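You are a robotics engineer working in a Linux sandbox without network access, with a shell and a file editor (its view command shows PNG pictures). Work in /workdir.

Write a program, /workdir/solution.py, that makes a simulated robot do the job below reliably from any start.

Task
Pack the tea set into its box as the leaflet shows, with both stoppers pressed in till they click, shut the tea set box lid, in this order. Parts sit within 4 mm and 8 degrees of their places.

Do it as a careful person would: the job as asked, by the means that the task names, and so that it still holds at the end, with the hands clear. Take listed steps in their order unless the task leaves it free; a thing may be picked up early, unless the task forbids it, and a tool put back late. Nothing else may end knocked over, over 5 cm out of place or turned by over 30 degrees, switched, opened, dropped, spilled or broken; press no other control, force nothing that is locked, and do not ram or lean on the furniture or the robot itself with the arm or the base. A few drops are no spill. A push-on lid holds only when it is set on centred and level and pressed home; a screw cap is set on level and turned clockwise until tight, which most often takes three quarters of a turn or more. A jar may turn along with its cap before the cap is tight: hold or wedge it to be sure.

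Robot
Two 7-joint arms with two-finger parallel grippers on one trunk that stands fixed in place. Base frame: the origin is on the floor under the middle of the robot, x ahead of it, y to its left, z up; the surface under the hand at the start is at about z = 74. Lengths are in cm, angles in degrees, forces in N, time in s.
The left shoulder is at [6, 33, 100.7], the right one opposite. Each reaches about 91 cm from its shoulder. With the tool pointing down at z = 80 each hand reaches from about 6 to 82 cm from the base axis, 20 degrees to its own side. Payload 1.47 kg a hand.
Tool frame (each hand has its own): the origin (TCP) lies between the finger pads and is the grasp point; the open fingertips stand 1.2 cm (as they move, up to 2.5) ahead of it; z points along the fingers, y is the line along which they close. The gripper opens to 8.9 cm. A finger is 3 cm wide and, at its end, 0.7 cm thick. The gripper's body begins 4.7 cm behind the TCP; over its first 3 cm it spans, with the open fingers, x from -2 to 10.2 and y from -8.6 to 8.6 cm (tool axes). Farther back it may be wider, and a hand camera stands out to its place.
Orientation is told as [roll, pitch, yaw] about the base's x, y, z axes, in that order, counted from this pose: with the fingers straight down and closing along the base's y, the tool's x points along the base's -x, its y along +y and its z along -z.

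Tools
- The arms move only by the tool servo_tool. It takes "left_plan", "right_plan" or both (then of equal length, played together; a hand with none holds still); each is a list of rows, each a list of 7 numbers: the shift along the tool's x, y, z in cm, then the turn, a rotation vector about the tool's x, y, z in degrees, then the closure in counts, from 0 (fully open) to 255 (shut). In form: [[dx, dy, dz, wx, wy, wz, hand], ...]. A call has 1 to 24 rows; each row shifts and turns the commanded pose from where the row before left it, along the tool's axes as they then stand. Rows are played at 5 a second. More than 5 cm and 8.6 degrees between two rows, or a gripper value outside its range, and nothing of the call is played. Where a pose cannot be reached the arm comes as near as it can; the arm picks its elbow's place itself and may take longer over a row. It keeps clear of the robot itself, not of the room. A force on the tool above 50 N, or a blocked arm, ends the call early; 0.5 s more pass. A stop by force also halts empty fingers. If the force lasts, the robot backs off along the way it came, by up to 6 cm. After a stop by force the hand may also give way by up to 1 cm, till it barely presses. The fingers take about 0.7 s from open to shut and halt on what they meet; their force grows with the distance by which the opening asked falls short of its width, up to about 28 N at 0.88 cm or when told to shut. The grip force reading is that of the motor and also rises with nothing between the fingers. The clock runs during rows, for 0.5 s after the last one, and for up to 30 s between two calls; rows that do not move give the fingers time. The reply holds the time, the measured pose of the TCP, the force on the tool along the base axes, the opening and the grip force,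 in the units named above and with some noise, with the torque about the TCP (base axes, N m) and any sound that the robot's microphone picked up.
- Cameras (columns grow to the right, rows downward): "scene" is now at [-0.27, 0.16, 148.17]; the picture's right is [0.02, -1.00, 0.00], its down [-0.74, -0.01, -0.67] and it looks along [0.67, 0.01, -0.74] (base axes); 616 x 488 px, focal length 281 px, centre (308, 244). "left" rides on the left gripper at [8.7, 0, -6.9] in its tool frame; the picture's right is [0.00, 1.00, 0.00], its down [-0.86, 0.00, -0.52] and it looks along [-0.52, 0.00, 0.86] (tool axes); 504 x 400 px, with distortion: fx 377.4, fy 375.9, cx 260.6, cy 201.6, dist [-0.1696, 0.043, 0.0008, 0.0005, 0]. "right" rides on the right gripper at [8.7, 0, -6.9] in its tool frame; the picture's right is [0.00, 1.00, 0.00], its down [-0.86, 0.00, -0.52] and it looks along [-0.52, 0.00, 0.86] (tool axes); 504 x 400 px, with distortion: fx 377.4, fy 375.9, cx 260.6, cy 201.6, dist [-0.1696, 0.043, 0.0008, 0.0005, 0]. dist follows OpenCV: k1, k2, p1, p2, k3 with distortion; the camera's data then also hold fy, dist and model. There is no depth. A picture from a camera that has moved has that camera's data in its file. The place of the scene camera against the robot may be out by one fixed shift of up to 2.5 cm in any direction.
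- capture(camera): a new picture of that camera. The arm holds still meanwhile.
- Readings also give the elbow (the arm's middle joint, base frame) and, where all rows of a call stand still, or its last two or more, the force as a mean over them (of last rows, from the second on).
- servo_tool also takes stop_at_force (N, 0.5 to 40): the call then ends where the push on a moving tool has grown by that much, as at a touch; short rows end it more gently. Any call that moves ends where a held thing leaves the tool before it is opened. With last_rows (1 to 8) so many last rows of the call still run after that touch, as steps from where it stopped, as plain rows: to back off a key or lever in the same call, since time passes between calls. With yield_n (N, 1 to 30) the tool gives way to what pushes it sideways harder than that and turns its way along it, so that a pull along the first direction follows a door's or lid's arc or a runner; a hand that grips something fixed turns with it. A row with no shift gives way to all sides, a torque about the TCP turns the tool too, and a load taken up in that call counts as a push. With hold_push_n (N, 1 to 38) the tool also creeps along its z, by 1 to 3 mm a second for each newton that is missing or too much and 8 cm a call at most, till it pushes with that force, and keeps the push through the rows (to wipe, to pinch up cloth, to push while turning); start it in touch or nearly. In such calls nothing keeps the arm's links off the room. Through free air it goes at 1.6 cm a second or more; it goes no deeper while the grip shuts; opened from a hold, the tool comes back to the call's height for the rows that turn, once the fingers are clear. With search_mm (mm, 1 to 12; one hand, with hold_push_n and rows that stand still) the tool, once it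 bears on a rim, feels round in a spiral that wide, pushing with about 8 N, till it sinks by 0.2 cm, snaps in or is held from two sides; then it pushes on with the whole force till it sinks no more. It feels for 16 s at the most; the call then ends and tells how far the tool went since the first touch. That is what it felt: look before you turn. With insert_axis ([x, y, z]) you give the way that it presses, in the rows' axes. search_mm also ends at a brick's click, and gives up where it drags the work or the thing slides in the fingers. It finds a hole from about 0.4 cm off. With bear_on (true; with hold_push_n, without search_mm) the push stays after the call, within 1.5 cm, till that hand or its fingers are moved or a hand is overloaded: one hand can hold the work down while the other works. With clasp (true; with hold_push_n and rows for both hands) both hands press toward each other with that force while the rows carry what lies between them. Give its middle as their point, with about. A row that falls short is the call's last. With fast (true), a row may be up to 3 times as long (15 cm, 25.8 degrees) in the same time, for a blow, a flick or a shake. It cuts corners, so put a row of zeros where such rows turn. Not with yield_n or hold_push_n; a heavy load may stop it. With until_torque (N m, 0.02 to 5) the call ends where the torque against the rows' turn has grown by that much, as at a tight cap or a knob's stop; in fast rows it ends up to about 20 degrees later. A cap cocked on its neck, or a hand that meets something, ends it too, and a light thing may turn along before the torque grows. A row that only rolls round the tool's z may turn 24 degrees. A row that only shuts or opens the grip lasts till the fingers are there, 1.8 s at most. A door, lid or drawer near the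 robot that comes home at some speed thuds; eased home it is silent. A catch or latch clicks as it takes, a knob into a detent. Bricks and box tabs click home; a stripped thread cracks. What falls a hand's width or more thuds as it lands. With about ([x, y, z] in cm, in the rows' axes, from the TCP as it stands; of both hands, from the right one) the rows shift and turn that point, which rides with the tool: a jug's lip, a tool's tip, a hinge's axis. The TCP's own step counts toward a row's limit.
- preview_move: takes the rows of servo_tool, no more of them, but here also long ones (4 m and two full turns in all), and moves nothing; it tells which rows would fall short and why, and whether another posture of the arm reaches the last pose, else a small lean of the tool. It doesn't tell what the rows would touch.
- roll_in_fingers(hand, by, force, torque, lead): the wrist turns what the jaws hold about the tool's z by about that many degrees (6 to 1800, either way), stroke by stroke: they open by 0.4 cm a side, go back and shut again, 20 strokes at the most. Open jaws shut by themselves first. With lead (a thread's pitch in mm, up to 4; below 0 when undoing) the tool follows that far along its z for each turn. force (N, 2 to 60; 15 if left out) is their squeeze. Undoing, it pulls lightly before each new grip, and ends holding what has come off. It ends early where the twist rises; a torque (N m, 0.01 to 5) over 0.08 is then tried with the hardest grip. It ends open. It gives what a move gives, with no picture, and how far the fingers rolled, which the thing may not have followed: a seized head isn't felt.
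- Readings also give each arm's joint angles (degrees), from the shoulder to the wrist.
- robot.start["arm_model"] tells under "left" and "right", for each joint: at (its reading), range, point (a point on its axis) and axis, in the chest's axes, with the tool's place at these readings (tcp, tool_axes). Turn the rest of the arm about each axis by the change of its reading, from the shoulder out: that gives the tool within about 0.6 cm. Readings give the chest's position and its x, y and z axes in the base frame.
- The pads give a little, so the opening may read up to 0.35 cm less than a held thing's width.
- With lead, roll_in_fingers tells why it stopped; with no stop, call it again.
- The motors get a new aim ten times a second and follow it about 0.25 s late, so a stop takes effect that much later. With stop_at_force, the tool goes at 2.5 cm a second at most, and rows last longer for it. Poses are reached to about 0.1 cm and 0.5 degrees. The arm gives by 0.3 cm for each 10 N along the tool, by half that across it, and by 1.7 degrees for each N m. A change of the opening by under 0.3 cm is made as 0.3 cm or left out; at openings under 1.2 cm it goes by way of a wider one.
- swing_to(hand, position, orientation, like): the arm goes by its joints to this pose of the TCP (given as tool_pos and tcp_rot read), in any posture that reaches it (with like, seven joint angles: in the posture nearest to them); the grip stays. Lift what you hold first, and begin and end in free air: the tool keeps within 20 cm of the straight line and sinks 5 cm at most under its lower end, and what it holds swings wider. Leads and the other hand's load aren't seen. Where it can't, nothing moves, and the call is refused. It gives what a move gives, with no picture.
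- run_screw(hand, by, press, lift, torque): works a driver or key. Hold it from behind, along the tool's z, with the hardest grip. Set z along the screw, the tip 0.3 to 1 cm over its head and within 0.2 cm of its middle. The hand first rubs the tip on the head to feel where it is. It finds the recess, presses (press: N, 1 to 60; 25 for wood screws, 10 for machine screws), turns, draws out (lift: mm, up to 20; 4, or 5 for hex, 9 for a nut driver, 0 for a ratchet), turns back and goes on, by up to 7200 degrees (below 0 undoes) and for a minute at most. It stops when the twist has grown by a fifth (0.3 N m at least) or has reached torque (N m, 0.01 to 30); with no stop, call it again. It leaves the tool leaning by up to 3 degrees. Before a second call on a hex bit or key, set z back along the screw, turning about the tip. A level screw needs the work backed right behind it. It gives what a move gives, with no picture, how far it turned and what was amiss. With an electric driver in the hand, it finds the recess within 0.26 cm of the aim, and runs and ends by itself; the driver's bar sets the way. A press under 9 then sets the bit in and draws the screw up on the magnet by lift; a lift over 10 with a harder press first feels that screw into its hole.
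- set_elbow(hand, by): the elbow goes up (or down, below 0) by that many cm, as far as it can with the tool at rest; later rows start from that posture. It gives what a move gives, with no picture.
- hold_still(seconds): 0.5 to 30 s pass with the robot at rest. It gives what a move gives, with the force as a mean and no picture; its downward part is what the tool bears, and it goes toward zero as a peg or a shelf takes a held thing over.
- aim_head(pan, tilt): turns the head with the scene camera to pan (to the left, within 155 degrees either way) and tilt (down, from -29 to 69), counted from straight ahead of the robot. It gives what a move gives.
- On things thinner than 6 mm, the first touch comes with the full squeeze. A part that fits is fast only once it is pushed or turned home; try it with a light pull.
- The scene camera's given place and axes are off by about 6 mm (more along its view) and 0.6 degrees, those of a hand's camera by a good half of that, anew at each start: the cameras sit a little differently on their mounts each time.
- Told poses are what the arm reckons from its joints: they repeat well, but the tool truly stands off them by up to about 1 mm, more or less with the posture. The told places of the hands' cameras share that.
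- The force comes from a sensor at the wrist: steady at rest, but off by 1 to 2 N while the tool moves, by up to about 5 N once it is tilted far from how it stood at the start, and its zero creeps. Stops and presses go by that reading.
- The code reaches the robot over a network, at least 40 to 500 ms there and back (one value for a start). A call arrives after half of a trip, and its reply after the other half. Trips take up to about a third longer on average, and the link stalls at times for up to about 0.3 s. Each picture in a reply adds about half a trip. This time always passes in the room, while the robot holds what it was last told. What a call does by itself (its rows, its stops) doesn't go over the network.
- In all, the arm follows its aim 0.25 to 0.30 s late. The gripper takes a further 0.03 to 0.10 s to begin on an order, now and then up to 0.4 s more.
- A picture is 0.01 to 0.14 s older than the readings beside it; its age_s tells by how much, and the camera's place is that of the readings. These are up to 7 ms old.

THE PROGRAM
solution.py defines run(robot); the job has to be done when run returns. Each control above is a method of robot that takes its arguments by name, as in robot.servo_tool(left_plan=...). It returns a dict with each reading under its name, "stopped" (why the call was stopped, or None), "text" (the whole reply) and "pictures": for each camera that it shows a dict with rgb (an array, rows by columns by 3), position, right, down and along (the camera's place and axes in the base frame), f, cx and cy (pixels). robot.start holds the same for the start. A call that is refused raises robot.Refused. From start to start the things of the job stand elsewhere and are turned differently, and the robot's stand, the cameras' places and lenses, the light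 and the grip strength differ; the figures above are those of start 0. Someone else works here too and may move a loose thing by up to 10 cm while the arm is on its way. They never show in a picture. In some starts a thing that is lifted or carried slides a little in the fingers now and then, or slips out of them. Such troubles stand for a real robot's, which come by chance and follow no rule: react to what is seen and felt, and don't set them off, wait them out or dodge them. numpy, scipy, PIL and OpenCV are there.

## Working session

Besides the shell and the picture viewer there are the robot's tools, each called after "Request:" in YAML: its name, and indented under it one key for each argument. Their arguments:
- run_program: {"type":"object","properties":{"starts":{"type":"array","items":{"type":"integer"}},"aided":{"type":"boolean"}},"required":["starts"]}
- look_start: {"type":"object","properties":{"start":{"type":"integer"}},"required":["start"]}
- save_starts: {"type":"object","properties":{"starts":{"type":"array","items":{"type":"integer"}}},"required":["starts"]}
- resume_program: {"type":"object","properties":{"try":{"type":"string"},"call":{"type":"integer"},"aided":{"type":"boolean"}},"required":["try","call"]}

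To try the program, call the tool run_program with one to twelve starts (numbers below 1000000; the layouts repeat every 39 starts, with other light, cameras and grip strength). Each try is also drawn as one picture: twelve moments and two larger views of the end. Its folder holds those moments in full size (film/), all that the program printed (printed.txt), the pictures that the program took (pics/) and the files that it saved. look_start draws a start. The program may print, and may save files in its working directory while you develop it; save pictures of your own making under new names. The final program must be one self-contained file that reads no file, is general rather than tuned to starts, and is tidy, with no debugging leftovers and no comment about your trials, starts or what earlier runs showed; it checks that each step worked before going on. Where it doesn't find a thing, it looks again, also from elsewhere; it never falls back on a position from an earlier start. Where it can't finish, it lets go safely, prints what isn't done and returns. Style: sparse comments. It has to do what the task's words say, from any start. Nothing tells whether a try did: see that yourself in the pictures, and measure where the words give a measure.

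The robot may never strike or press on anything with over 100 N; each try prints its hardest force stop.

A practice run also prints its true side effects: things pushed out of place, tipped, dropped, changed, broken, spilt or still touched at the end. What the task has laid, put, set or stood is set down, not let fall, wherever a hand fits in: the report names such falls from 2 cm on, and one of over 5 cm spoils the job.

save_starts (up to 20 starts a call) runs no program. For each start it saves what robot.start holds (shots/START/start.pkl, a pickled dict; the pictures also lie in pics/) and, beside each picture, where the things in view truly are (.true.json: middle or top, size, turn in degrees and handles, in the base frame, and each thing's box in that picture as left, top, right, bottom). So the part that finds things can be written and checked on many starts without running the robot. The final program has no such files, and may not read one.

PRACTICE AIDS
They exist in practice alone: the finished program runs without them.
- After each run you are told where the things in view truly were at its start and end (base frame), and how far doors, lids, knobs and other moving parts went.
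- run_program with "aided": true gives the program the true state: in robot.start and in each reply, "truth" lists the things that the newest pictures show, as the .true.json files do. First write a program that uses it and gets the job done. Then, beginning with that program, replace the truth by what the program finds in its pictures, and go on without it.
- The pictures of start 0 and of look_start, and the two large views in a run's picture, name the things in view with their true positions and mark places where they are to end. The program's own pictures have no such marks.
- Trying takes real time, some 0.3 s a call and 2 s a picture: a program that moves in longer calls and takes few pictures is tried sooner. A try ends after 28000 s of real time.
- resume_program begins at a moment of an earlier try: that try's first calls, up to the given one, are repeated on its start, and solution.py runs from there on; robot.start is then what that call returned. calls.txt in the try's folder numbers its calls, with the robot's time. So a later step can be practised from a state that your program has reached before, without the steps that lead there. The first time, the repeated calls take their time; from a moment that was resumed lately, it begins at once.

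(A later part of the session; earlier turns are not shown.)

View /workdir/dev/v.png

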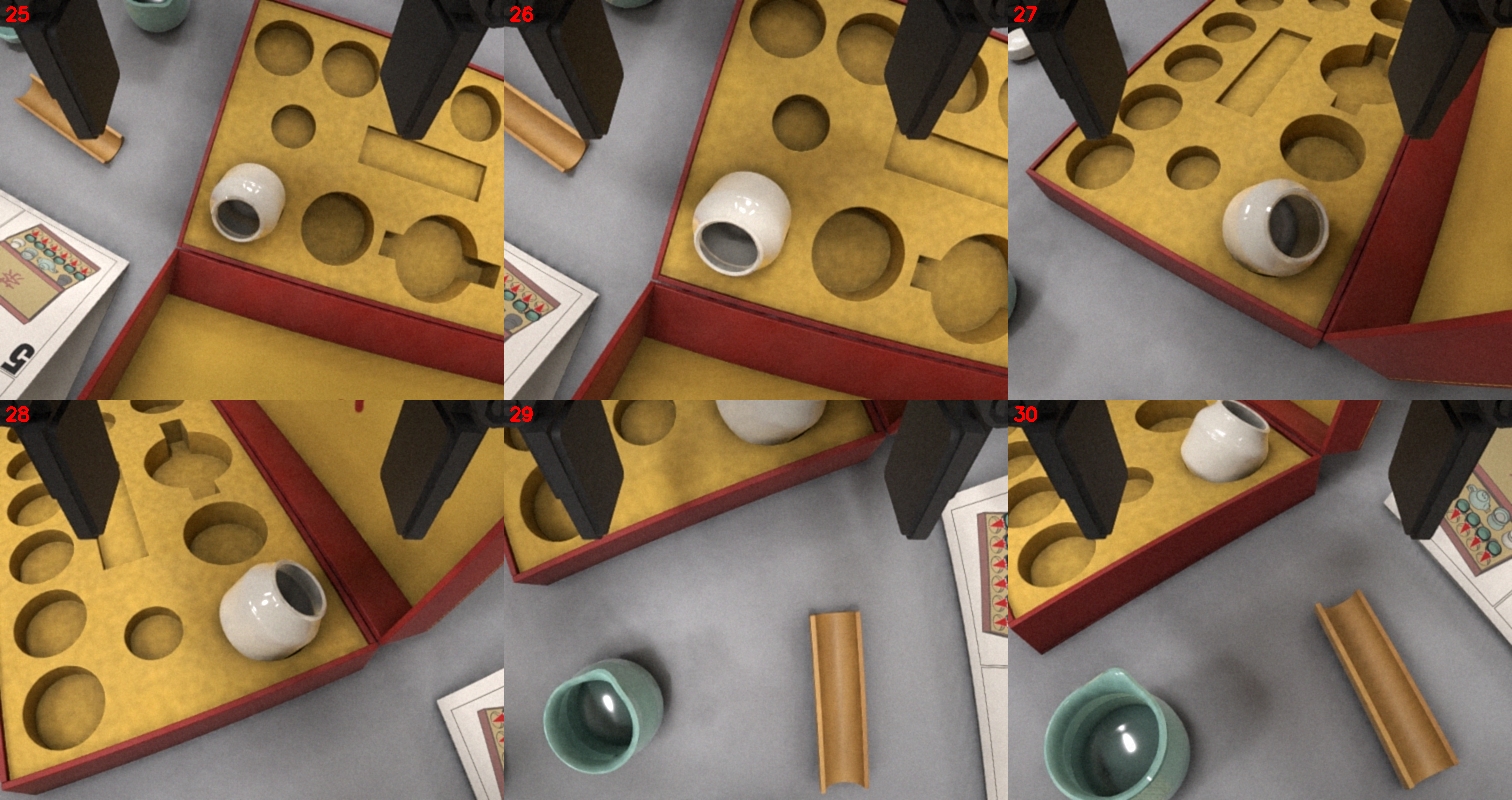

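```bash
cd /workdir/runs; for f in 04[4-8]*/trace.txt 05*/trace.txt; do grep -H "## seek\|## any_way_up" $f | head -4 | sed -E 's/np.float64//g; s/array//g; s/  +/ /g; s/\/trace.txt//; s/celadon //g' | cut -c1-210; done; sed -n 1,60p /workdir/src/a_models.py | grep -n -A22 "^COLOURS"; ls /workdir/dev
```

```text
045_start50: ## any_way_up pitcher True match 0.07 lean 96 dir 0 [ 72.58 -25.1 76.88]
045_start50: ## any_way_up pitcher True match 0.00 lean 0 dir 0 [46.28 9.29 76.62]
045_start50: ## any_way_up pitcher True match 0.32 lean 180 dir 3 [ 69.55 -54.41 76.62]
045_start50: ## any_way_up pitcher True match 0.02 lean 96 dir -178 [ 68.98 -26.98 76.88]
046_start4: ## any_way_up pitcher False match 0.40 lean 2 dir 18 [ 72.03 -11.9 78.95]
046_start4: ## seek ('pitcher', ([ 72.01, -12.19, 78.74]), [('pitcher', [72.0, -12.0, 77.4], 0)])
046_start6: ## any_way_up pot True match 0.87 lean 0 dir 0 [51.68 27.95 76.38]
046_start6: ## seek ('pot', ([52.4 , 28.06, 77.95]), [('pot', [51.9, 28.6, 76.4], 0)])
047_start5: ## any_way_up pot True match 0.87 lean 0 dir 0 [73.55 41.54 76.38]
047_start5: ## seek ('pot', ([74.36, 40.83, 80.17]), [('pot', [73.5, 42.2, 76.4], 0)])
047_start53: ## any_way_up tea pet True match 1.08 lean 0 dir 0 [55.83 39.21 75.22]
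047_start53: ## seek ('tea pet', ([56.2 , 39.33, 77.17]), [('clay tea pet', [55.9, 39.4, 75.4], 0)])
048_start141: ## any_way_up black stopper False match 0.07 lean 55 dir 85 [68.04 19.14 78.39]
048_start141: ## any_way_up black stopper True match 0.20 lean 47 dir 84 [68.07 19.12 75.7 ]
048_start141: ## seek ('black stopper', ([67.46, 15.34, 83.01]), [('small caddy', [67.4, 15.1, 77.3], 0)])
048_start141: ## any_way_up black stopper True match 0.09 lean 90 dir -86 [61.61 19.8 76.05]
050_start149: ## any_way_up pot True match 0.98 lean 0 dir 0 [58.88 33.03 76.38]
050_start149: ## seek ('pot', ([57.85, 33.93, 80.84]), [('pot', [58.8, 33.8, 76.4], 0)])
050_start151: ## any_way_up pitcher True match 1.06 lean 0 dir 0 [ 62.77 -31.36 76.62]
050_start151: ## seek ('pitcher', ([ 62.82, -31.34, 78.05]), [('pitcher', [62.8, -31.3, 76.6], 0)])
051_start155: ## any_way_up pot True match 0.92 lean 0 dir 0 [69.02 29.89 76.38]
051_start155: ## seek ('pot', ([68.72, 29.8 , 76.52]), [('pot', [68.6, 30.3, 76.4], 0)])
051_start155: ## any_way_up pot True match 0.99 lean 0 dir 0 [69.24 29.97 76.38]
051_start155: ## seek ('pot', ([68.92, 29.92, 76.25]), [('pot', [68.8, 30.4, 76.4], 0)])
051_start159: ## any_way_up pitcher True match 0.02 lean 96 dir -69 [ 50.27 -17.47 76.88]
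051_start159: ## any_way_up pitcher True match 0.07 lean 96 dir -118 [65.96 26.4 76.88]
051_start159: ## any_way_up pitcher True match 0.02 lean 96 dir 26 [68.57 32.41 76.88]
051_start160: ## any_way_up black caddy True match 0.05 lean 90 dir 97 [68.64 14.63 76.77]
051_start160: ## any_way_up black caddy True match 0.03 lean 90 dir 29 [ 73.78 -29.68 76.77]
051_start160: ## any_way_up black caddy True match 0.03 lean 90 dir -92 [73.84 14.46 76.77]
052_start165: ## any_way_up pot True match 0.84 lean 0 dir 0 [52.15 51.73 76.38]
052_start165: ## seek ('pot', ([53.47, 52.46, 78.23]), [('pot', [52.5, 52.3, 76.4], 0)])
052_start172: ## any_way_up black stopper True match 0.14 lean 90 dir -3 [28.62 2.69 76.05]
052_start172: ## seek ('black stopper', ([29.62, 2.85, 82.98]), [])
052_start172: ## any_way_up black stopper True match 0.04 lean 90 dir -69 [30.65 -0.4 76.05]
052_start172: ## any_way_up black stopper True match 0.03 lean 47 dir 151 [30.78 -8.86 75.7 ]
053_start172: ## any_way_up pot True match 0.07 lean 180 dir 10 [54.56 19.79 76.38]
053_start172: ## seek ('pot', ([51.83, 26.04, 80.15]), [('pot', [57.2, 24.5, 76.4], 0)])
053_start173: ## any_way_up white caddy False match 0.20 lean 83 dir -179 [65.21 -4.69 79.52]
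053_start173: ## any_way_up white caddy True match 0.02 lean 90 dir -179 [ 61.8 -15.01 76.77]
053_start173: ## any_way_up white caddy True match 0.03 lean 90 dir -160 [46.08 0.19 76.77]
053_start173: ## seek ('white caddy', ([66.22, -4.45, 78.74]), [('small caddy', [66.1, -4.5, 78.2], 34)])
053_start174: ## any_way_up black stopper False match 0.91 lean 31 dir 78 [70.57 17.84 78.29]
053_start174: ## seek ('black stopper', ([71.61, 18.98, 82.35]), [('small caddy', [75.0, 22.0, 77.3], 0)])
053_start174: ## any_way_up black stopper True match 0.71 lean 0 dir 0 [49.08 6.93 75.1 ]
053_start174: ## seek ('black stopper', ([48.97, 5.98, 74.2 ]), [])
053_start177: ## any_way_up pot False match 0.23 lean 135 dir 6 [52.77 10.74 79.73]
053_start177: ## seek ('pot', ([52.75, 10.69, 77.37]), [('pot', [52.6, 11.4, 77.2], 0)])
053_start177: ## any_way_up pot False match 0.14 lean 90 dir -2 [51.93 14.24 80.75]
053_start177: ## any_way_up pot False match 0.16 lean 128 dir 9 [54.22 7.56 80.55]
b1.py
b2.py
b3.py
b4.py
b5.py
b6.py
b7.py
b8.py
ba.py
ba2.py
build.sh
c1.py
c10.py
c11.py
c12.py
c13.py
c14.py
c15.py
c16.py
c17.py
c18.py
c19.py
c2.py
c20.py
c21.py
c22.py
c23.py
c24.py
c25.py
c25b.py
c26.py
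c27.py
c28.py
c29.py
c3.py
c30.py
c31.py
c32.py
c33.py
c34.py
c4.py
c5.py
c6.py
c7.py
c8.py
c9.py
cal0.pkl
cam.py
close.py
col.py
crop.py
cturn.py
d1.py
d2.py
d3.py
d4.py
d5.py
d6.py
d7.py
d8.py
data.py
e1.py
e2.py
ed.py
ed1.py
exp_common.py
false.png
feat.py
feat2.py
feat3.py
fin.py
flip.py
gr.py
gr2.py
grid.py
k0.py
kin.py
la.py
lay.py
lay2.py
lay3.py
lib0.py
load.py
lv.py
m0.png
m1.png
m2.png
m3.png
miss.png
mk.py
mkclose.py
mkexp.py
mkset.py
mock.py
mont.py
mont2.py
ortho.py
pics.py
pit2.py
pl.py
pl2.py
pot2.py
potset.py
prof.py
prof2.py
pset.py
pt.py
pt2.py
py
replay.py
resume.py
sc.py
sc2.py
show.py
side.py
side2.py
sl.pkl
sl.py
sl2.py
st1.py
stubs.py
sumrun.py
t.py
t1.py
t2.py
t3.py
t4.py
t69.py
tany.py
tany2.py
tbox.py
tclose.py
tclose2.py
tdet.py
tgrip.py
thead.py
tlid.py
tlid3.py
tlid4.py
tlid5.py
tlid6.py
tlip.py
tlip2.py
tload.py
tno.py
tplan.py
tpolar.py
tr.sh
trace.py
treach.py
ts2.py
tscene.py
tscoop.py
tsit.py
tt.pkl
tt.py
tt2.py
tt3.py
tturn.py
tworld.py
ty1.py
ty2.py
ty3.py
v.png
v1.py
v2.png
```

```bash
cd /workdir; sed -n 1,174p src/c_vision.py; cat dev/pics.py
```

```text
# ---------------------------------------------------------------- seeing

class View:
    """One picture with its camera. tone holds two tints and the log of the brightness."""

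    def __init__(self, picture, balance=(0, 0)):
        self.told = frame(picture['position'])
        self.told[:3, :3] = Rotation.from_matrix(
            np.transpose([picture['right'], picture['down'], picture['along']])).as_matrix()
        self.pose = self.told
        self.focal = np.array([picture['f'], picture.get('fy', picture['f'])])
        self.centre = np.array([picture['cx'], picture['cy']]) - 0.5
        self.dist = np.array(picture.get('dist', np.zeros(5)), float)
        rgb = cv2.GaussianBlur(picture['rgb'].astype(np.float32), (0, 0), 0.8) + 10
        red, green, blue = np.log(rgb).transpose(2, 0, 1)
        self.tone = np.dstack([green - red - balance[0], green - blue - balance[1],
                               np.log(rgb.mean(2))]).astype(np.float32)
        self.size = np.array(red.shape[::-1])
        self.covered = np.zeros(red.shape, np.float32)
        self.solids = []

    def mount(self, eye):
        self.pose = self.told @ frame(eye[:3], eye[3:6])

    def but(self, **changes):
        other = copy.copy(self)
        other.__dict__.update(changes)
        return other

    @property
    def position(self):
        return self.pose[:3, 3]

    def depth(self, points):
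        return (points - self.position) @ self.pose[:3, 2]

    def scale(self, points):
        return self.focal[0] / np.maximum(self.depth(points), 1)

    def project(self, points):
        local = (points - self.position) @ self.pose[:3, :3]
        xy = local[..., :2] / np.maximum(local[..., 2:], 0.5)
        r2 = np.minimum((xy**2).sum(-1, keepdims=True), 2)
        k1, k2, p1, p2, k3 = self.dist
        skew = 2 * xy.prod(-1, keepdims=True) * [p1, p2] + (r2 + 2 * xy**2) * [p2, p1]
        return (xy * (1 + r2 * (k1 + r2 * (k2 + r2 * k3))) + skew) * self.focal + self.centre

    def point_at(self, pixels, z):
        xy = (np.reshape(pixels, (-1, 1, 2)) - self.centre) / self.focal
        xy = cv2.undistortPoints(xy, np.eye(3), self.dist)[:, 0]
        rays = np.c_[xy, np.ones(len(xy))] @ self.pose[:3, :3].T
        return self.position + rays * (z - self.position[2]) / np.minimum(rays[:, 2:], -0.05)

    def sample(self, pixels, image=None, outside=np.nan):
        image = self.tone if image is None else image
        flat = np.ascontiguousarray(pixels, np.float32).reshape(-1, 2)
        rows = np.resize(flat, (len(flat) // 256 + 1, 256, 2)).astype(np.float32)
        values = cv2.remap(image, rows, None, cv2.INTER_LINEAR, borderValue=(outside,) * 4)
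        return values.reshape((-1,) + image.shape[2:])[:len(flat)].reshape(pixels.shape[:-1] + image.shape[2:])

    def cover_balls(self, centres, radii):
        near = self.depth(centres) > radii + 0.5
        for pixel, r in zip(self.project(centres[near]), radii[near] * self.scale(centres[near])):
            cv2.circle(self.covered, tuple(pixel.astype(int).tolist()), int(r), 1, -1)

    def paint(self, points, image, value=1, grow=0):
        if self.depth(points).min() > 1:
            hull = cv2.convexHull(self.project(points).round().astype(np.int32))
            cv2.fillConvexPoly(image, hull, value)
            if grow:
                cv2.polylines(image, [hull], True, value, 2 * grow)

    def shows(self, points):
        return (self.sample(self.project(points), self.covered, 1) < 0.5) & in_sight(self.position, points, self.solids)


def in_sight(eye, points, solids):
    clear = np.ones(points.shape[:-1], bool)
    for planes in solids:
        start = points @ planes[:, :3].T - planes[:, 3]
        end = eye @ planes[:, :3].T - planes[:, 3]
        share = start / (start - end + 1e-9)
        enter = np.where(start > 0, np.where(end > 0, 2, share), 0).max(-1)
        leave = np.where(end > 0, share, 1).min(-1)
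        clear &= enter >= leave
    return clear


def step_size(difference):
    return norm(difference * [2.5, 2.0, 1.0])


def silhouette(view, kind, pose, n=56):
    """Edge samples of the part's outline as this view sees it, in the part's frame."""
    cloud = kind.cloud if lean_of(pose) < 12 else kind.body
    pixels = view.project(apply(pose, cloud))
    hull = cv2.convexHull(pixels.astype(np.float32), clockwise=True, returnPoints=False)[:, 0]
    hull = np.r_[hull, hull[0]]
    run = np.r_[0, np.cumsum(norm(np.diff(pixels[hull], axis=0)))]
    at = (np.arange(n) + 0.5) * run[-1] / n
    i = np.searchsorted(run, at) - 1
    a, b = cloud[hull[i]], cloud[hull[i + 1]]
    points = a + (b - a) * ((at - run[i]) / (run[i + 1] - run[i]))[:, None]
    real = norm(points[:, :2]) < np.interp(points[:, 2], kind.z, kind.r) + 0.05 if kind.round else (
        np.hypot(points[:, 1], points[:, 2] - 1.5) > 1.4)
    return np.stack([points, (b - a) / norm(b - a)[:, None]], 1)[real]


def on_screen(view, edges, pose):
    """Pixels and outward normals of edge samples, for one pose or a stack of them."""
    pixels = view.project(apply(pose, edges[:, 0]))
    along = view.project(apply(pose, edges[:, 0] + 0.01 * edges[:, 1])) - pixels
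    return pixels, along[..., ::-1] * [-1, 1] / (norm(along)[..., None] + 1e-9)


def contrast(view, pixels, normals, reach):
    return np.nan_to_num(step_size(view.sample(pixels - reach * normals) - view.sample(pixels + reach * normals)))


def find_edges(view, edges, pose, span, brighter_outside=False):
    """For each sample, where within span cm of it the picture has a step."""
    points = apply(pose, edges[:, 0])
    pixels, normals = on_screen(view, edges, pose)
    reach = max(2.0, span * float(np.median(view.scale(points))))
    offsets = np.arange(-np.ceil(2 * reach) - 3, np.ceil(2 * reach) + 4) / 2
    lines = view.sample(pixels[:, None] + normals[:, None] * offsets[:, None])
    change = lines[:, 4:] - lines[:, :-4]
    strength = np.nan_to_num(change[..., 2] if brighter_outside else step_size(change))
    offsets = offsets[2:-2]
    peak = (strength[:, 1:-1] >= strength[:, 2:]) & (strength[:, 1:-1] > strength[:, :-2])
    merit = peak * np.minimum(strength[:, 1:-1], 0.3) * np.exp(-0.7 * (offsets[1:-1] / reach)**2)
    best, rows = merit.argmax(1) + 1, np.arange(len(edges))
    before, top, after = (strength[rows, best + k] for k in (-1, 0, 1))
    offset = offsets[best] + 0.25 * (before - after) / np.minimum(before - 2 * top + after, -1e-6)
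    shown = view.shows(points)
    found = shown & (merit.max(1) > 0) & (top > 0.04)
    return edges[found, 0], (pixels + normals * offset[:, None])[found], normals[found], shown.sum()


def misfit(view, pose, found):
    points, pixels, normals, _ = found
    return ((view.project(apply(pose, points)) - pixels) * normals).sum(1)


def adjust(residuals, x, spread, softness):
    """Robust least squares; spread tells how far each unknown is expected to be from zero."""
    free = np.flatnonzero(spread)
    for _ in range(3):
        r = residuals(x)
        J = np.transpose([(residuals(x + 0.01 * np.eye(len(x))[i]) - r) / 0.01 for i in free])
        weighted = J.T / (1 + (r / softness)**2) / softness**2 / 4
        prior = np.asarray(spread, float)[free]**-2
        x = x.copy()
        x[free] -= np.linalg.solve(weighted @ J + np.diag(prior), weighted @ r + prior * x[free])
    return x


def fit(views, edges_at, pose, spread, spans, brighter_outside=False, axes=None):
    """Move a pose onto the pictures' edges. Gives the pose and the share of edges that agree.

    spread holds three shifts and three turns, in the frame of the given axes or that of the pose.
    """
    basis = pose if axes is None else axes
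    offset = inverse(basis) @ pose

    def shift(x):
        return basis @ frame(x[:3], x[3:]) @ offset

    def residuals(x):
        return np.concatenate([misfit(view, shift(x), edges) for view, edges in zip(views, found)])

    x = np.zeros(6)
from load import *
import pickle,glob
def pics(run):
    P=pickle.load(open(glob.glob(f"/workdir/runs/{run}"+("" if "start" in run else "*")+f"/pics.pkl")[0],'rb'))
    for p in P: p['pic']['rgb']=cv2.imdecode(p['pic']['rgb'],1)
    return P
def mkview(p,eye=None):
    v=View(p['pic'],p['balance'] if p['balance'] is not None else (0,0))
    if p['side']!='scene':
        v.mount(p['eye'] if eye is None else eye); b=finger_balls(p['opening']); v.cover_balls(apply(p['tool'],b[:,:3]),b[:,3]+0.4)
    return v
class Canvas:
    def __init__(s,p,k=2): s.k=k; s.im=cv2.resize(p['pic']['rgb'][...,::-1],None,fx=k,fy=k,interpolation=cv2.INTER_CUBIC)
    def dots(s,px,c,r=1):
        for x in np.reshape(px,(-1,2)):
            if np.isfinite(x).all() and abs(x).max()<3000: cv2.circle(s.im,tuple((((x+0.5)*s.k-0.5)*16).round().astype(int).tolist()),int(r*16),c,-1,cv2.LINE_AA,4)
    def out(s,t=''):
        im=np.ascontiguousarray(s.im[::-1,::-1]); cv2.putText(im,str(t),(5,20),0,0.6,(0,0,255),2); return im
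def sheet(ims,cols,f='/workdir/dev/v.png'):
    ims=list(ims)
    while len(ims)%cols: ims.append(np.zeros_like(ims[0]))
    cv2.imwrite(f,np.vstack([np.hstack(ims[i:i+cols]) for i in range(0,len(ims),cols)]))
```

```bash
cd /workdir/dev; sh tr.sh 053_start172 134 144 200 | grep -v genexpr; echo; sh tr.sh 052_start165 117 125 200; cat gr.py | head -30; python3 gr.py pot 05[23] | cut -c1-200
```

```text
134 PIC 31 right close_up>look>look
 settle box agree 0.96 d [0. 0. 0.] rot [0. 0. 0.01]
 settle box agree 0.99 d [0.03 0.03 0.01] rot [0. 0. -0.06]
 measure pitcher agree 0.76 d [-0.03 -0.01 0.12] rot [-0.01 -0.08 -0.]
 ## sits_well ('pitcher', True, ([-0.03, -0.01, 0.12, -0. , -0.08, -3.9]), ('true', [-0.0, 0.0, -0.02], 'yaw', -2, 'tilt', 0, 'box', [-0.01, -0.03]))
135 236 r park>go>swing 0 [27.94 -47.99 112.01] [0. 10.2 170.] F [0.2 -0.5 -0.2] o 8.89 0.0 
136 240 l travel>go>swing 0 [68.8 23.7 82.05] [0.1 -11.9 -56.3] F [-0.2 -0.1 0.2] o 4.84 0.1 
137 241 l travel>go>grip 1 [68.71 23.67 82.07] [0.1 -11.9 -56.3] F [-0.6 -0.2 -0.2] o 8.45 0.1 
138 PIC 32 left reach_for>look>look
 judge [('pot', 0.83, 1.0, [0.0, -0.07])]
 ## reach_for ('pot', ([68.78, 23.53, 74.]), -87, 'left', ([68.71, 23.65, 78.07, 122.8 , -12.]), ([56.04, 2.15, 78.87, 119.96, -12.]), (0.8999999999999999), ('true', [-0.02, -0.05, 0.02], 'yaw', 0, 't
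139 243 l take>align>line 2 [68.75 23.64 81.11] [0.2 -12. -57.4] F [-0.7 -0.1 0.] o 8.45 0.1 
140 245 l pack>take>line 8 [68.69 23.66 78.13] [0.1 -12. -57.3] F [-0.6 0.3 0.] o 8.45 0.1 
141 247 l pack>take>grip 1 [68.75 23.66 78.17] [0.3 -12.1 -57.4] F [0.7 0. 1.9] o 7.2 23.8 
142 248 l pack>take>line 5 [68.68 23.74 82.06] [0.1 -12. -57.3] F [-0.9 0. -1.1] o 7.2 23.7 
143 250 l carry>go>swing 0 [51.76 26.14 84.32] [0.5 -12. -74.2] F [-0.4 -0.5 -0.4] o 6.24 0.0 stopped (left hand): the held thing left the tool; the commanded pose is now the measured 
!! Setback: the left hand did not arrive: stopped (left hand): the held thing left the tool; the commanded pose is now the measured one
144 252 l recover>seek>line 6 [51.82 26.03 89.39] [-0.1 -11.9 -74.] F [-0.6 -0.3 0.] o 6.24 0.0 

117 224 l travel>go>swing 0 [69.27 49.61 81.87] [0.2 0.2 171.2] F [-0.4 -0.1 0.2] o 8.39 0.1 
118 PIC 33 left reach_for>look>look
 judge [('pitcher', 0.37, 1.0, [0.87, -0.15]), ('pot', 0.86, 1.0, [-0.09, -0.29])]
 ## reach_for ('pot', ([69.2, 49.3, 74.]), -159, 'left', ([69.2 , 49.3 , 77.8 , -8.65, 0.]), ([63.05, 17.67, 78.56, 66.01, 0.]), (0.8999999999999999), ('true', [-0.01, -0.02, 0.02], 'yaw', 0, 'tilt', 
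119 226 l take>align>line 3 [69.17 49.33 80.81] [0.2 0.2 171.2] F [-0.5 -0.2 0.] o 8.39 0.2 
120 228 l pack>take>line 8 [69.2 49.31 77.83] [0.2 0.2 171.2] F [0. -0.3 0.1] o 8.39 0.1 
121 229 l pack>take>grip 1 [69.2 49.3 77.84] [0.2 0.2 171.2] F [-0.2 -0.6 0.6] o 7.2 26.5 
122 231 l pack>take>line 5 [69.12 49.29 81.83] [0.2 0.2 171.2] F [-0.3 -0.4 -0.7] o 7.2 27.2 
123 234 l carry>go>swing 0 [53.51 52.47 82.16] [0. 0.1 -150.] F [0.4 -0.1 0.3] o 6.83 2.8 
124 234 l carry>go>swing 0 [53.47 52.46 82.07] [0. 0.2 -150.] F [-0.2 -0.2 0.2] o 6.21 0.0 stopped (left hand): the held thing left the tool; the commanded pose is now the measured 
!! Setback: the left hand did not arrive: stopped (left hand): the held thing left the tool; the commanded pose is now the measured one
125 236 l recover>seek>line 6 [53.45 52.43 87.08] [0. 0.2 -150.] F [0.1 -0.3 0.2] o 6.21 0.0 
import re,glob,sys,collections
kind=sys.argv[1]
for f in sorted(sum((glob.glob('/workdir/runs/%s_*/trace.txt'%n) for n in sys.argv[2:]),[])):
    L=open(f).read().splitlines()
    for i,l in enumerate(L):
        if l.startswith("  ## reach_for ('%s',"%kind):
            A=[list(map(float,a.split(','))) for a in re.findall(r'array\(\[([^]]*)\]',l)]
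            take=A[1]; yaw=float(re.search(r'\), (-?\d+), ',l).group(1)); tr=re.search(r"'true', (\[[^]]*\])",l)
            s=[];
            for m in L[i+1:i+16]:
                if 'take>grip' in m or (s and re.match(r'\d+ \d+ [lr] ',m)):
                    z=re.search(r'\[([^]]*)\]',m).group(1).split()[2]; F=re.search(r'F \[([^]]*)\] o (\S+) (\S+)',m)
                    s.append('%s/%s'%(F.group(2),F.group(3))+(' dz %.2f Fz %s'%(float(z)-take[2],F.group(1).split()[2]) if not s else '')+(' LEFT' if 'left the' in m else ''))
                    if len(s)>2 or 'left the' in m: break
            print(f.split('/')[3][:3],f.split('/')[3][9:],'tilt %d askew %d'%(take[4],round((take[3]-yaw+90)%180-90)),tr and tr.group(1),' | '.join(s))
052 159 tilt 36 askew 45 [0.02, -0.0, 0.02] 6.97/27.3 dz 0.06 Fz 0. | 6.97/27.5 | 6.97/27.2
052 160 tilt 36 askew 30 [-0.08, 0.0, 0.02] 7.19/27.4 dz 0.01 Fz -0.5 | 7.19/27.1 | 7.19/26.9
052 165 tilt 0 askew -30 [-0.01, -0.02, 0.02] 7.2/26.5 dz 0.04 Fz 0.6 | 7.2/27.2 | 6.83/2.8
052 165 tilt 0 askew 30 [0.05, -0.05, 0.02] 7.2/26.5 dz 0.03 Fz 0.5 | 7.2/26.3 | 7.2/26.1
052 166 tilt 0 askew -30 [0.05, -0.1, 0.02] 7.2/25.4 dz -0.02 Fz 0.5 | 7.2/25.2 | 7.2/25.7
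052 167 tilt 0 askew 0 [-0.12, 0.13, 0.02] 7.22/26.9 dz 0.01 Fz 0.8 | 7.22/26.6 | 7.22/26.4
052 168 tilt 0 askew -30 [-0.04, -0.07, 0.02] 7.19/26.0 dz 0.05 Fz -0.1 | 7.19/25.2 | 7.19/25.2
052 169 tilt 0 askew 0 [-0.05, -0.0, 0.02] 7.22/20.9 dz -0.03 Fz 0.1 | 7.22/20.8 | 7.22/20.3
052 170 tilt 12 askew 30 [0.1, -0.13, 0.02] 7.19/24.4 dz 0.02 Fz 0.1 | 7.19/24.2 | 7.19/24.0
052 170 tilt 0 askew -30 [0.09, 0.03, 0.02] 7.19/24.7 dz 0.07 Fz 0.3 | 7.19/24.0 | 7.19/24.6
052 171 tilt 48 askew 30 [0.02, -0.02, 0.02] 7.2/17.8 dz 0.03 Fz 0.1 | 7.2/18.2 | 7.2/18.5
052 171 tilt 0 askew 30 [0.04, -0.01, 0.02] 7.2/18.1 dz 0.05 Fz 0.2 | 7.2/18.1 | 7.2/18.4
052 172 tilt -12 askew 30 [-0.03, -0.05, 0.02] 7.2/23.4 dz -0.02 Fz 0.1 | 7.2/23.5 | 7.2/23.6
053 172 tilt -12 askew 30 [-0.02, -0.05, 0.02] 7.2/23.8 dz 0.10 Fz 1.9 | 7.2/23.7 | 6.24/0.0 LEFT
053 172 tilt 0 askew 0 [-0.01, -0.03, 0.02] 7.2/23.5 dz -0.01 Fz 0.8 | 7.2/23.5 | 7.2/22.9
053 174 tilt 24 askew -30 [-0.17, -0.05, 0.02] 7.19/27.5 dz 0.12 Fz 0.6 | 6.84/16.7 | 6.84/16.2
053 175 tilt 0 askew 30 [0.2, -0.07, 0.02] 7.2/27.8 dz 0.06 Fz 0.5 | 7.2/27.6 | 7.2/27.7
053 176 tilt 24 askew 30 [-0.03, -0.11, 0.02] 7.21/26.4 dz 0.04 Fz 1.1 | 7.21/26.3 | 7.21/26.8
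053 177 tilt 0 askew 0 [0.21, -0.11, 0.02] 7.21/26.2 dz -0.04 Fz 0.4 | 7.21/25.5 | 7.21/25.7
053 177 tilt 0 askew 0 [-0.0, -0.04, 0.03] 6.84/16.6 dz 0.12 Fz 2.3 | 6.16/0.0 LEFT
053 178 tilt 0 askew -30 [0.11, 0.11, 0.02] 7.22/26.4 dz 0.02 Fz 0.4 | 7.22/26.5 | 7.22/25.9
053 179 tilt 0 askew -30 [-0.1, -0.09, 0.02] 7.19/26.6 dz 0.03 Fz 0.1 | 7.19/27.2 | 7.19/26.8
053 180 tilt 0 askew 30 [-0.1, -0.03, 0.02] 7.2/26.6 dz 0.07 Fz 1.1 | 7.2/26.6 | 7.2/26.6
053 181 tilt 24 askew -30 [0.07, -0.03, 0.02] 7.2/27.8 dz 0.03 Fz -0.8 | 7.2/27.4 | 7.2/27.5
```

```bash
cd /workdir; grep -n -B3 -A18 "COLOURS = " src/a_models.py; sed -n '/^class Kind/,/^def pot_tubes/p' src/a_models.py; sed -n '/^class Part/,/^class Handle/p' src/a_models.py | head -70; sed -n 1,53p dev/trace.py | cut -c1-260; sed -n 78,120p dev/trace.py | cut -c1-220
```

```text
144-# Ranges of hue, saturation and brightness (in logs of the channels' ratios), counted from the table's.
145-ANY = (-999, 999)
146-GLARE, MIRRORED_BOX = (ANY, (0, 0.13), (0.15, 9)), ((110, 190), (0.1, 0.7), (-1.3, -0.45))
147:COLOURS = {
148-    'celadon': [((0, 56), (0.1, 0.4), ANY)],
149-    'orange': [((124, 152), (0.42, 1.4), ANY)],
150-    'clay': [((143, 167), (0.14, 0.45), (-1.3, -0.1))],
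151-    'bamboo': [((110, 128), (0.33, 0.78), ANY)],
152-    'white': [((70, 140), (0.035, 0.17), (-0.25, 9)), GLARE],
153-    'black': [(ANY, (0, 0.13), (-9, -0.25)), MIRRORED_BOX],
154-    'gloss': [(ANY, (0, 0.3), (-1.25, -0.3)), MIRRORED_BOX],
155-    'glare': [GLARE],
156-    'mesh': [(ANY, (0, 0.11), (-0.5, 9))],
157-    'leaf': [((50, 115), (0.15, 0.7), ANY), GLARE],
158-    'shade': [(ANY, ANY, (-9, -0.2))],
159-    'hollow': [(ANY, (0, 0.15), (-9, -0.85))],
160-}
161-NO_EDGES = np.zeros((0, 2, 3))
162-
163-
164-@dataclass(eq=False)
165-class Kind:
class Kind:
    name: str
    colour: str
    profile: list               # (radius, height) from the foot up
    width: float                # between the pads
    tips: float                 # height of the fingertips over the foot
    contact: float              # height at which the pads bear
    heart: tuple                # (radius, height, colour) of a telling patch on top
    rings: list = ()            # (radius, height) of edges inside the silhouette
    marks: np.ndarray = None    # edges that show how it is turned
    period: int = 0             # turn after which it looks the same, 0 if round
    askew: dict = None          # the cost of each allowed heading of the grip against its x axis
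    lobes: list = ()            # (x, radius, foot, top) of what stands out from the body
    cloud: np.ndarray = None
    tubes: list = ()

    def __post_init__(self):
        self.r, self.z = np.array(self.profile, float).T
        self.radius, self.height = self.r.max(), self.z.max()
        self.askew = self.askew or dict.fromkeys(range(0, 360, 15), 0)
        self.round, self.belly = self.cloud is None, self.z[self.r == self.radius].max()
        self.body = np.vstack([circle(r, z, 56) for r, z in self.profile]) if self.round else self.cloud
        # The upright walls of the black glaze mirror the table, so only what lies above them shows.
        self.cloud = self.body[self.body[:, 2] >= self.belly * (self.colour == 'black')]
        self.patch = ('hollow', self.height) if self.heart[2] == 'hollow' else (self.colour, self.cloud[:, 2].mean())
        self.inner = np.concatenate([NO_EDGES] + [outline(circle(r, z)) for r, z in self.rings])
        self.marks = NO_EDGES if self.marks is None else self.marks
        self.columns = np.array([(0, self.radius, 0, self.height), *self.lobes])
        self.hull = np.vstack([circle(r, z, 8, (x, 0)) for x, r, *ends in self.columns for z in ends] + [(0, 0, 0)])
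        self.extent = np.abs(self.hull[:, 0]).max()


def pot_tubes():
class Part:
    kind: Kind
    pose: np.ndarray
    votes: dict = field(default_factory=dict)
    trust: float = 0            # how sure it is that it stands there
    weight: float = 0           # how well its place was seen
    turn_weight: float = 0      # how well its turn was seen
    seat: Seat = None

    @property
    def sure(self):
        return self.trust > 0.5 or self.seat is not None

    @property
    def turn_seen(self):
        return self.turn_weight > 2.7 or not len(self.kind.marks)

    @property
    def at(self):
        return self.pose[:3, 3]

    @property
    def toppled(self):
        return lean_of(self.pose) > 12

    @property
    def width(self):
        return 2 * self.kind.radius if self.toppled else self.kind.width

    @property
    def gape(self):
        return min(self.width + LEEWAY, OPEN)

    def crowded_from(self, place):
        return norm(place - self.at) < self.kind.extent + 9

    def turn_to(self, yaw, weight):
        """Take in a sighting of its turn: one that agrees is averaged in, a clearer one replaces it."""
        turn = wrap(yaw - yaw_of(self.pose), self.kind.period)
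        if abs(turn) < 8 and weight > 0:
            turn *= weight**2 / (weight**2 + self.turn_weight**2)
        elif weight <= self.turn_weight:
            return
        self.pose, self.turn_weight = self.pose @ frame(turn=turn), max(weight, self.turn_weight)

    def columns(self):
        """The room that it takes up, as upright cylinders (middle of the top, radius)."""
        if not self.toppled:
            return [(apply(self.pose, (x, 0, top)), r) for x, r, _, top in self.kind.columns]
        points = apply(self.pose, self.kind.body)
        top = np.r_[points[:, :2].mean(0), points[:, 2].max()]
        return [(top, norm((points - top)[:, :2]).max())]


# ---- development tracing
import pickle, traceback, sys, time
_LOG, _PICS, _TXT = [], [], []
np.set_printoptions(precision=2, suppress=True, linewidth=200)
def _say(*a): _TXT.append(' '.join(str(x) for x in a))
def _elbow(h, out):
    a = copy.copy(next(a for a in _P.arms if a.side == h)); a.reading = out
    return np.round(out[h + '_elbow'] - a.chain.forward(a.chain.solve(a.state[None])[0])[2][0, 3]).astype(int)
class _Robot:
    def __init__(s, r): s.r, s.start, s.Refused, s.n, s.clock, s.truth = r, r.start, r.Refused, 0, 0, []
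    def __getattr__(s, name):
        def call(**k):
            out = getattr(s.r, name)(**k); s.n += 1; s.clock = out.get('clock', s.clock)
            who = [f.name for f in traceback.extract_stack()[:-1] if f.name not in ('w', '<module>', 'run', 'work', 'play', 'follow', '_run0') and 'solution' in f.filename][-4:]
            if len(_PICS) >= _LIMIT['pics']: raise _Abort
            if name == 'capture':
                p = dict(out['pictures'][k['camera']]); p['rgb'] = cv2.imencode('.png', p['rgb'])[1]
                arm = next((a for a in _P.arms if a.side == k['camera']), None); s.truth = out.get('truth', [])
                _PICS.append(dict(n=s.n, who=who, pic=p, side=k['camera'], truth=s.truth, tool=arm and arm.pose, opening=arm and float(arm.read('opening')), eye=arm and arm.eye.copy(), balance=arm and arm.balance.copy(),
                                  box=_P.world.box.copy(), angle=_P.world.angle, load=arm and arm.load and (arm.load.kind.name, arm.load.pose.copy()), parts=[(q.kind.name, q.pose.copy(), q.seat and SEATS.index(q.seat)) for q in _P.world.parts]))
                _say(s.n, 'PIC', len(_PICS) - 1, k['camera'], '>'.join(who))
            else:
                h = k.get('hand') or ('left' if 'left_plan' in k else 'right')
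                heard = [l for l in out['text'].splitlines() if l.startswith('heard')]
                _say(s.n, '%.0f' % s.clock, h[0], '>'.join(who), len(k.get(h + '_plan', [])), np.array(out[h + '_tool_pos']), np.array(out[h + '_tcp_rot']), 'F', np.array(out[h + '_wrist_force']), 'o', out[h + '_opening'], out[h + '_grip_force'], 'J', np.round
            return out
        return call
def _wrap(name):
    f = globals()[name]
    def w(view, *a, **k):
        r = f(view, *a, **k)
        caller = sys._getframe(1).f_code.co_name
        if caller not in ('fit_part', 'judge', 'find_pockets', 'turn_of', 'any_way_up'):
            T0 = a[1] if name != 'find_pockets' else a[0]; B = k.get('axes', a[5] if len(a) > 5 else None); B = T0 if B is None else B
            _say('   ', caller, getattr(a[0], 'name', 'box'), 'agree %.2f' % r[1], 'd', twist(inverse(B) @ r[0] @ inverse(T0) @ B)[:3], 'rot', B[:3, :3].T @ Rotation.from_matrix(r[0][:3, :3] @ T0[:3, :3].T).as_rotvec(degrees=True))
        return r
    globals()[name] = w
for _n in ('fit', 'fit_part', 'find_pockets'): _wrap(_n)
_judge = judge
def judge(view, guesses):
    o = _judge(view, guesses)
    if sys._getframe(1).f_code.co_name == 'inspect': _say('    judge', [(v.kind.name, round(float(v.score), 2), round(float(v.shown), 2), (v.pose - guesses[0][1])[:2, 3].round(2).tolist()) for v in o])
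    return o
_print = print
class _Abort(BaseException): pass
_LIMIT = dict(pics=150, prints=10)
_NP = [0]
def print(*a):
    if sys.exc_info()[0] not in (None, Mishap): _say(traceback.format_exc()); _print('BUG', traceback.format_exc()[-250:])
    _say('!!', *a); _print('[%d]' % _P.robot.n, *a); _NP[0] += 1
    if _NP[0] == _LIMIT['prints']: _LIMIT['pics'] = 0; raise _Abort
_Packer = Packer
def Packer(robot):
    global _P
    _P = _Packer(robot); return _P
_run0 = run
def run(robot):
    t0 = time.process_time()
    try: _run0(_Robot(robot))
    except _Abort: _print('aborted')
    except Exception: _print(traceback.format_exc()[-350:]); _say(traceback.format_exc())
    finally:
        open('trace.txt', 'w').write('\n'.join(_TXT)); pickle.dump(_PICS, open('pics.pkl', 'wb'))
        np.savez_compressed('map.npz', seen=_P.world.seen, bare=_P.world.bare, clutter=_P.world.clutter)
        _print('calls', _P.robot.n, 'pics', len(_PICS), 'cpu %.0f' % (time.process_time() - t0))
_fl = follow_lid
def follow_lid(view, box, angle, span):
    r = _fl(view, box, angle, span); _say('  ## follow_lid', angle, r, box[:2, 3], round(yaw_of(box), 1)); return r
_rec = _Packer.recover
def _recover(self, arm):
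    try: return _rec(self, arm)
    except Exception as e:
        _say('!! in recover', traceback.format_exc()[-600:]); _print('in recover:', repr(e)[:100]); raise
_Packer.recover = _recover
```

```bash
cd /workdir/dev; cat > w1.py <<'EOF'
from pics import *
P=pics('053_start173');ims=[]
for i in (26,27,28):
    p=P[i];v=mkview(p);t=[t for t in p['truth'] if t['name']=='small caddy' and t.get('tilt',0)>9][0];c=np.array(t['centre']);print(t)
    px=v.project(c);s=v.scale(c)
    for r in (1.5,2.0,2.3,3.5):
        q=v.sample(px+r*s*np.c_[cos(np.arange(0,360,30)),sin(np.arange(0,360,30))]);print(i,r,' '.join('%3d/%.2f/%.1f'%(bearing(x)%360,norm(x[:2]),x[2]) for x in q))
EOF
./py w1.py
```

```text
{'name': 'small caddy', 'centre': [66.1, -4.5, 78.2], 'size': [5.5, 5.5, 5.0], 'yaw': 18.0, 'tilt': 34, 'foot_top_z': [74.1, 82.3]}
26 1.5 111/0.15/4.1 104/0.07/5.5 109/0.07/5.4 107/0.08/5.4 103/0.07/5.4 105/0.08/5.4 109/0.08/5.4 112/0.09/5.4 116/0.10/4.5 102/0.08/4.7 104/0.06/4.7 105/0.08/4.4
26 2.0 118/0.14/5.1 110/0.07/5.4 108/0.07/5.4 113/0.10/5.3 113/0.10/5.3 109/0.10/5.3 114/0.09/5.4 117/0.13/5.3 120/0.12/5.0  95/0.06/4.8 103/0.07/4.8 116/0.07/4.5
26 2.3 115/0.09/5.4 104/0.08/5.3 112/0.11/5.3 114/0.11/5.3 111/0.10/5.3 113/0.11/5.3 117/0.14/5.3 120/0.14/5.3 118/0.15/5.3 106/0.07/4.7 120/0.08/4.7 103/0.09/4.4
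26 3.5 106/0.73/5.0 107/0.76/4.6 107/0.75/4.7 108/0.69/4.7 108/0.72/4.6 108/0.77/4.6 106/0.78/4.9 105/0.76/5.0 106/0.77/4.9 106/0.77/4.8 108/0.71/4.8 106/0.73/4.9
{'name': 'small caddy', 'centre': [66.1, -4.5, 78.2], 'size': [5.5, 5.5, 5.0], 'yaw': 18.0, 'tilt': 34, 'foot_top_z': [74.1, 82.3]}
27 1.5 108/0.08/5.3 107/0.07/5.3 106/0.08/5.3 113/0.09/5.2 114/0.19/3.8 116/0.28/3.9 110/0.35/3.9 116/0.29/3.6 112/0.15/3.8 115/0.15/5.0 110/0.09/5.1 112/0.08/5.2
27 2.0 114/0.09/5.3 105/0.07/5.3 102/0.08/5.3 111/0.10/5.2 115/0.37/4.3 111/0.33/4.1 114/0.39/4.0 111/0.40/4.0 112/0.36/4.0 126/0.19/4.9 116/0.14/5.1 112/0.09/5.2
27 2.3 119/0.16/5.3 116/0.14/5.3 113/0.09/5.3 114/0.12/5.2 118/0.24/4.9 118/0.34/4.1 113/0.39/3.9 121/0.36/4.0 119/0.19/4.9 122/0.24/4.8 119/0.14/5.1 115/0.16/5.1
27 3.5 106/0.68/4.9 105/0.73/5.0 105/0.72/5.0 105/0.75/5.0 106/0.75/4.4 107/0.79/4.8 107/0.92/4.2 107/0.96/4.0 110/0.73/4.2 107/0.76/4.5 105/0.75/4.6 106/0.73/4.8
{'name': 'small caddy', 'centre': [66.1, -4.5, 78.2], 'size': [5.5, 5.5, 5.0], 'yaw': 18.0, 'tilt': 34, 'foot_top_z': [74.1, 82.3]}
28 1.5 112/0.09/5.3 108/0.08/5.3 103/0.08/5.3 114/0.07/5.3 103/0.12/3.9 104/0.11/3.9 117/0.10/4.9 110/0.09/5.2 111/0.09/5.2 113/0.09/5.3 113/0.10/5.3 111/0.11/5.3
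28 2.0 114/0.11/5.3 110/0.11/5.3 112/0.08/5.3 113/0.11/5.3 121/0.12/4.0 115/0.11/4.0  93/0.13/3.9 115/0.11/5.1 115/0.10/5.2 128/0.11/5.2 113/0.13/5.3 109/0.11/5.3
28 2.3 111/0.13/5.3 116/0.15/5.3 113/0.09/5.3 116/0.14/5.2 101/0.16/4.0 121/0.10/4.0 110/0.09/3.9 117/0.13/5.1 119/0.13/5.1 113/0.17/5.1 112/0.14/5.2 113/0.12/5.3
28 3.5 107/0.75/4.8 106/0.75/4.9 106/0.73/4.5 108/0.78/4.8 107/0.79/4.7 110/0.69/4.3 109/0.72/4.4 107/0.74/4.4 106/0.76/4.6 106/0.80/4.7 107/0.71/4.8 107/0.70/4.8
```

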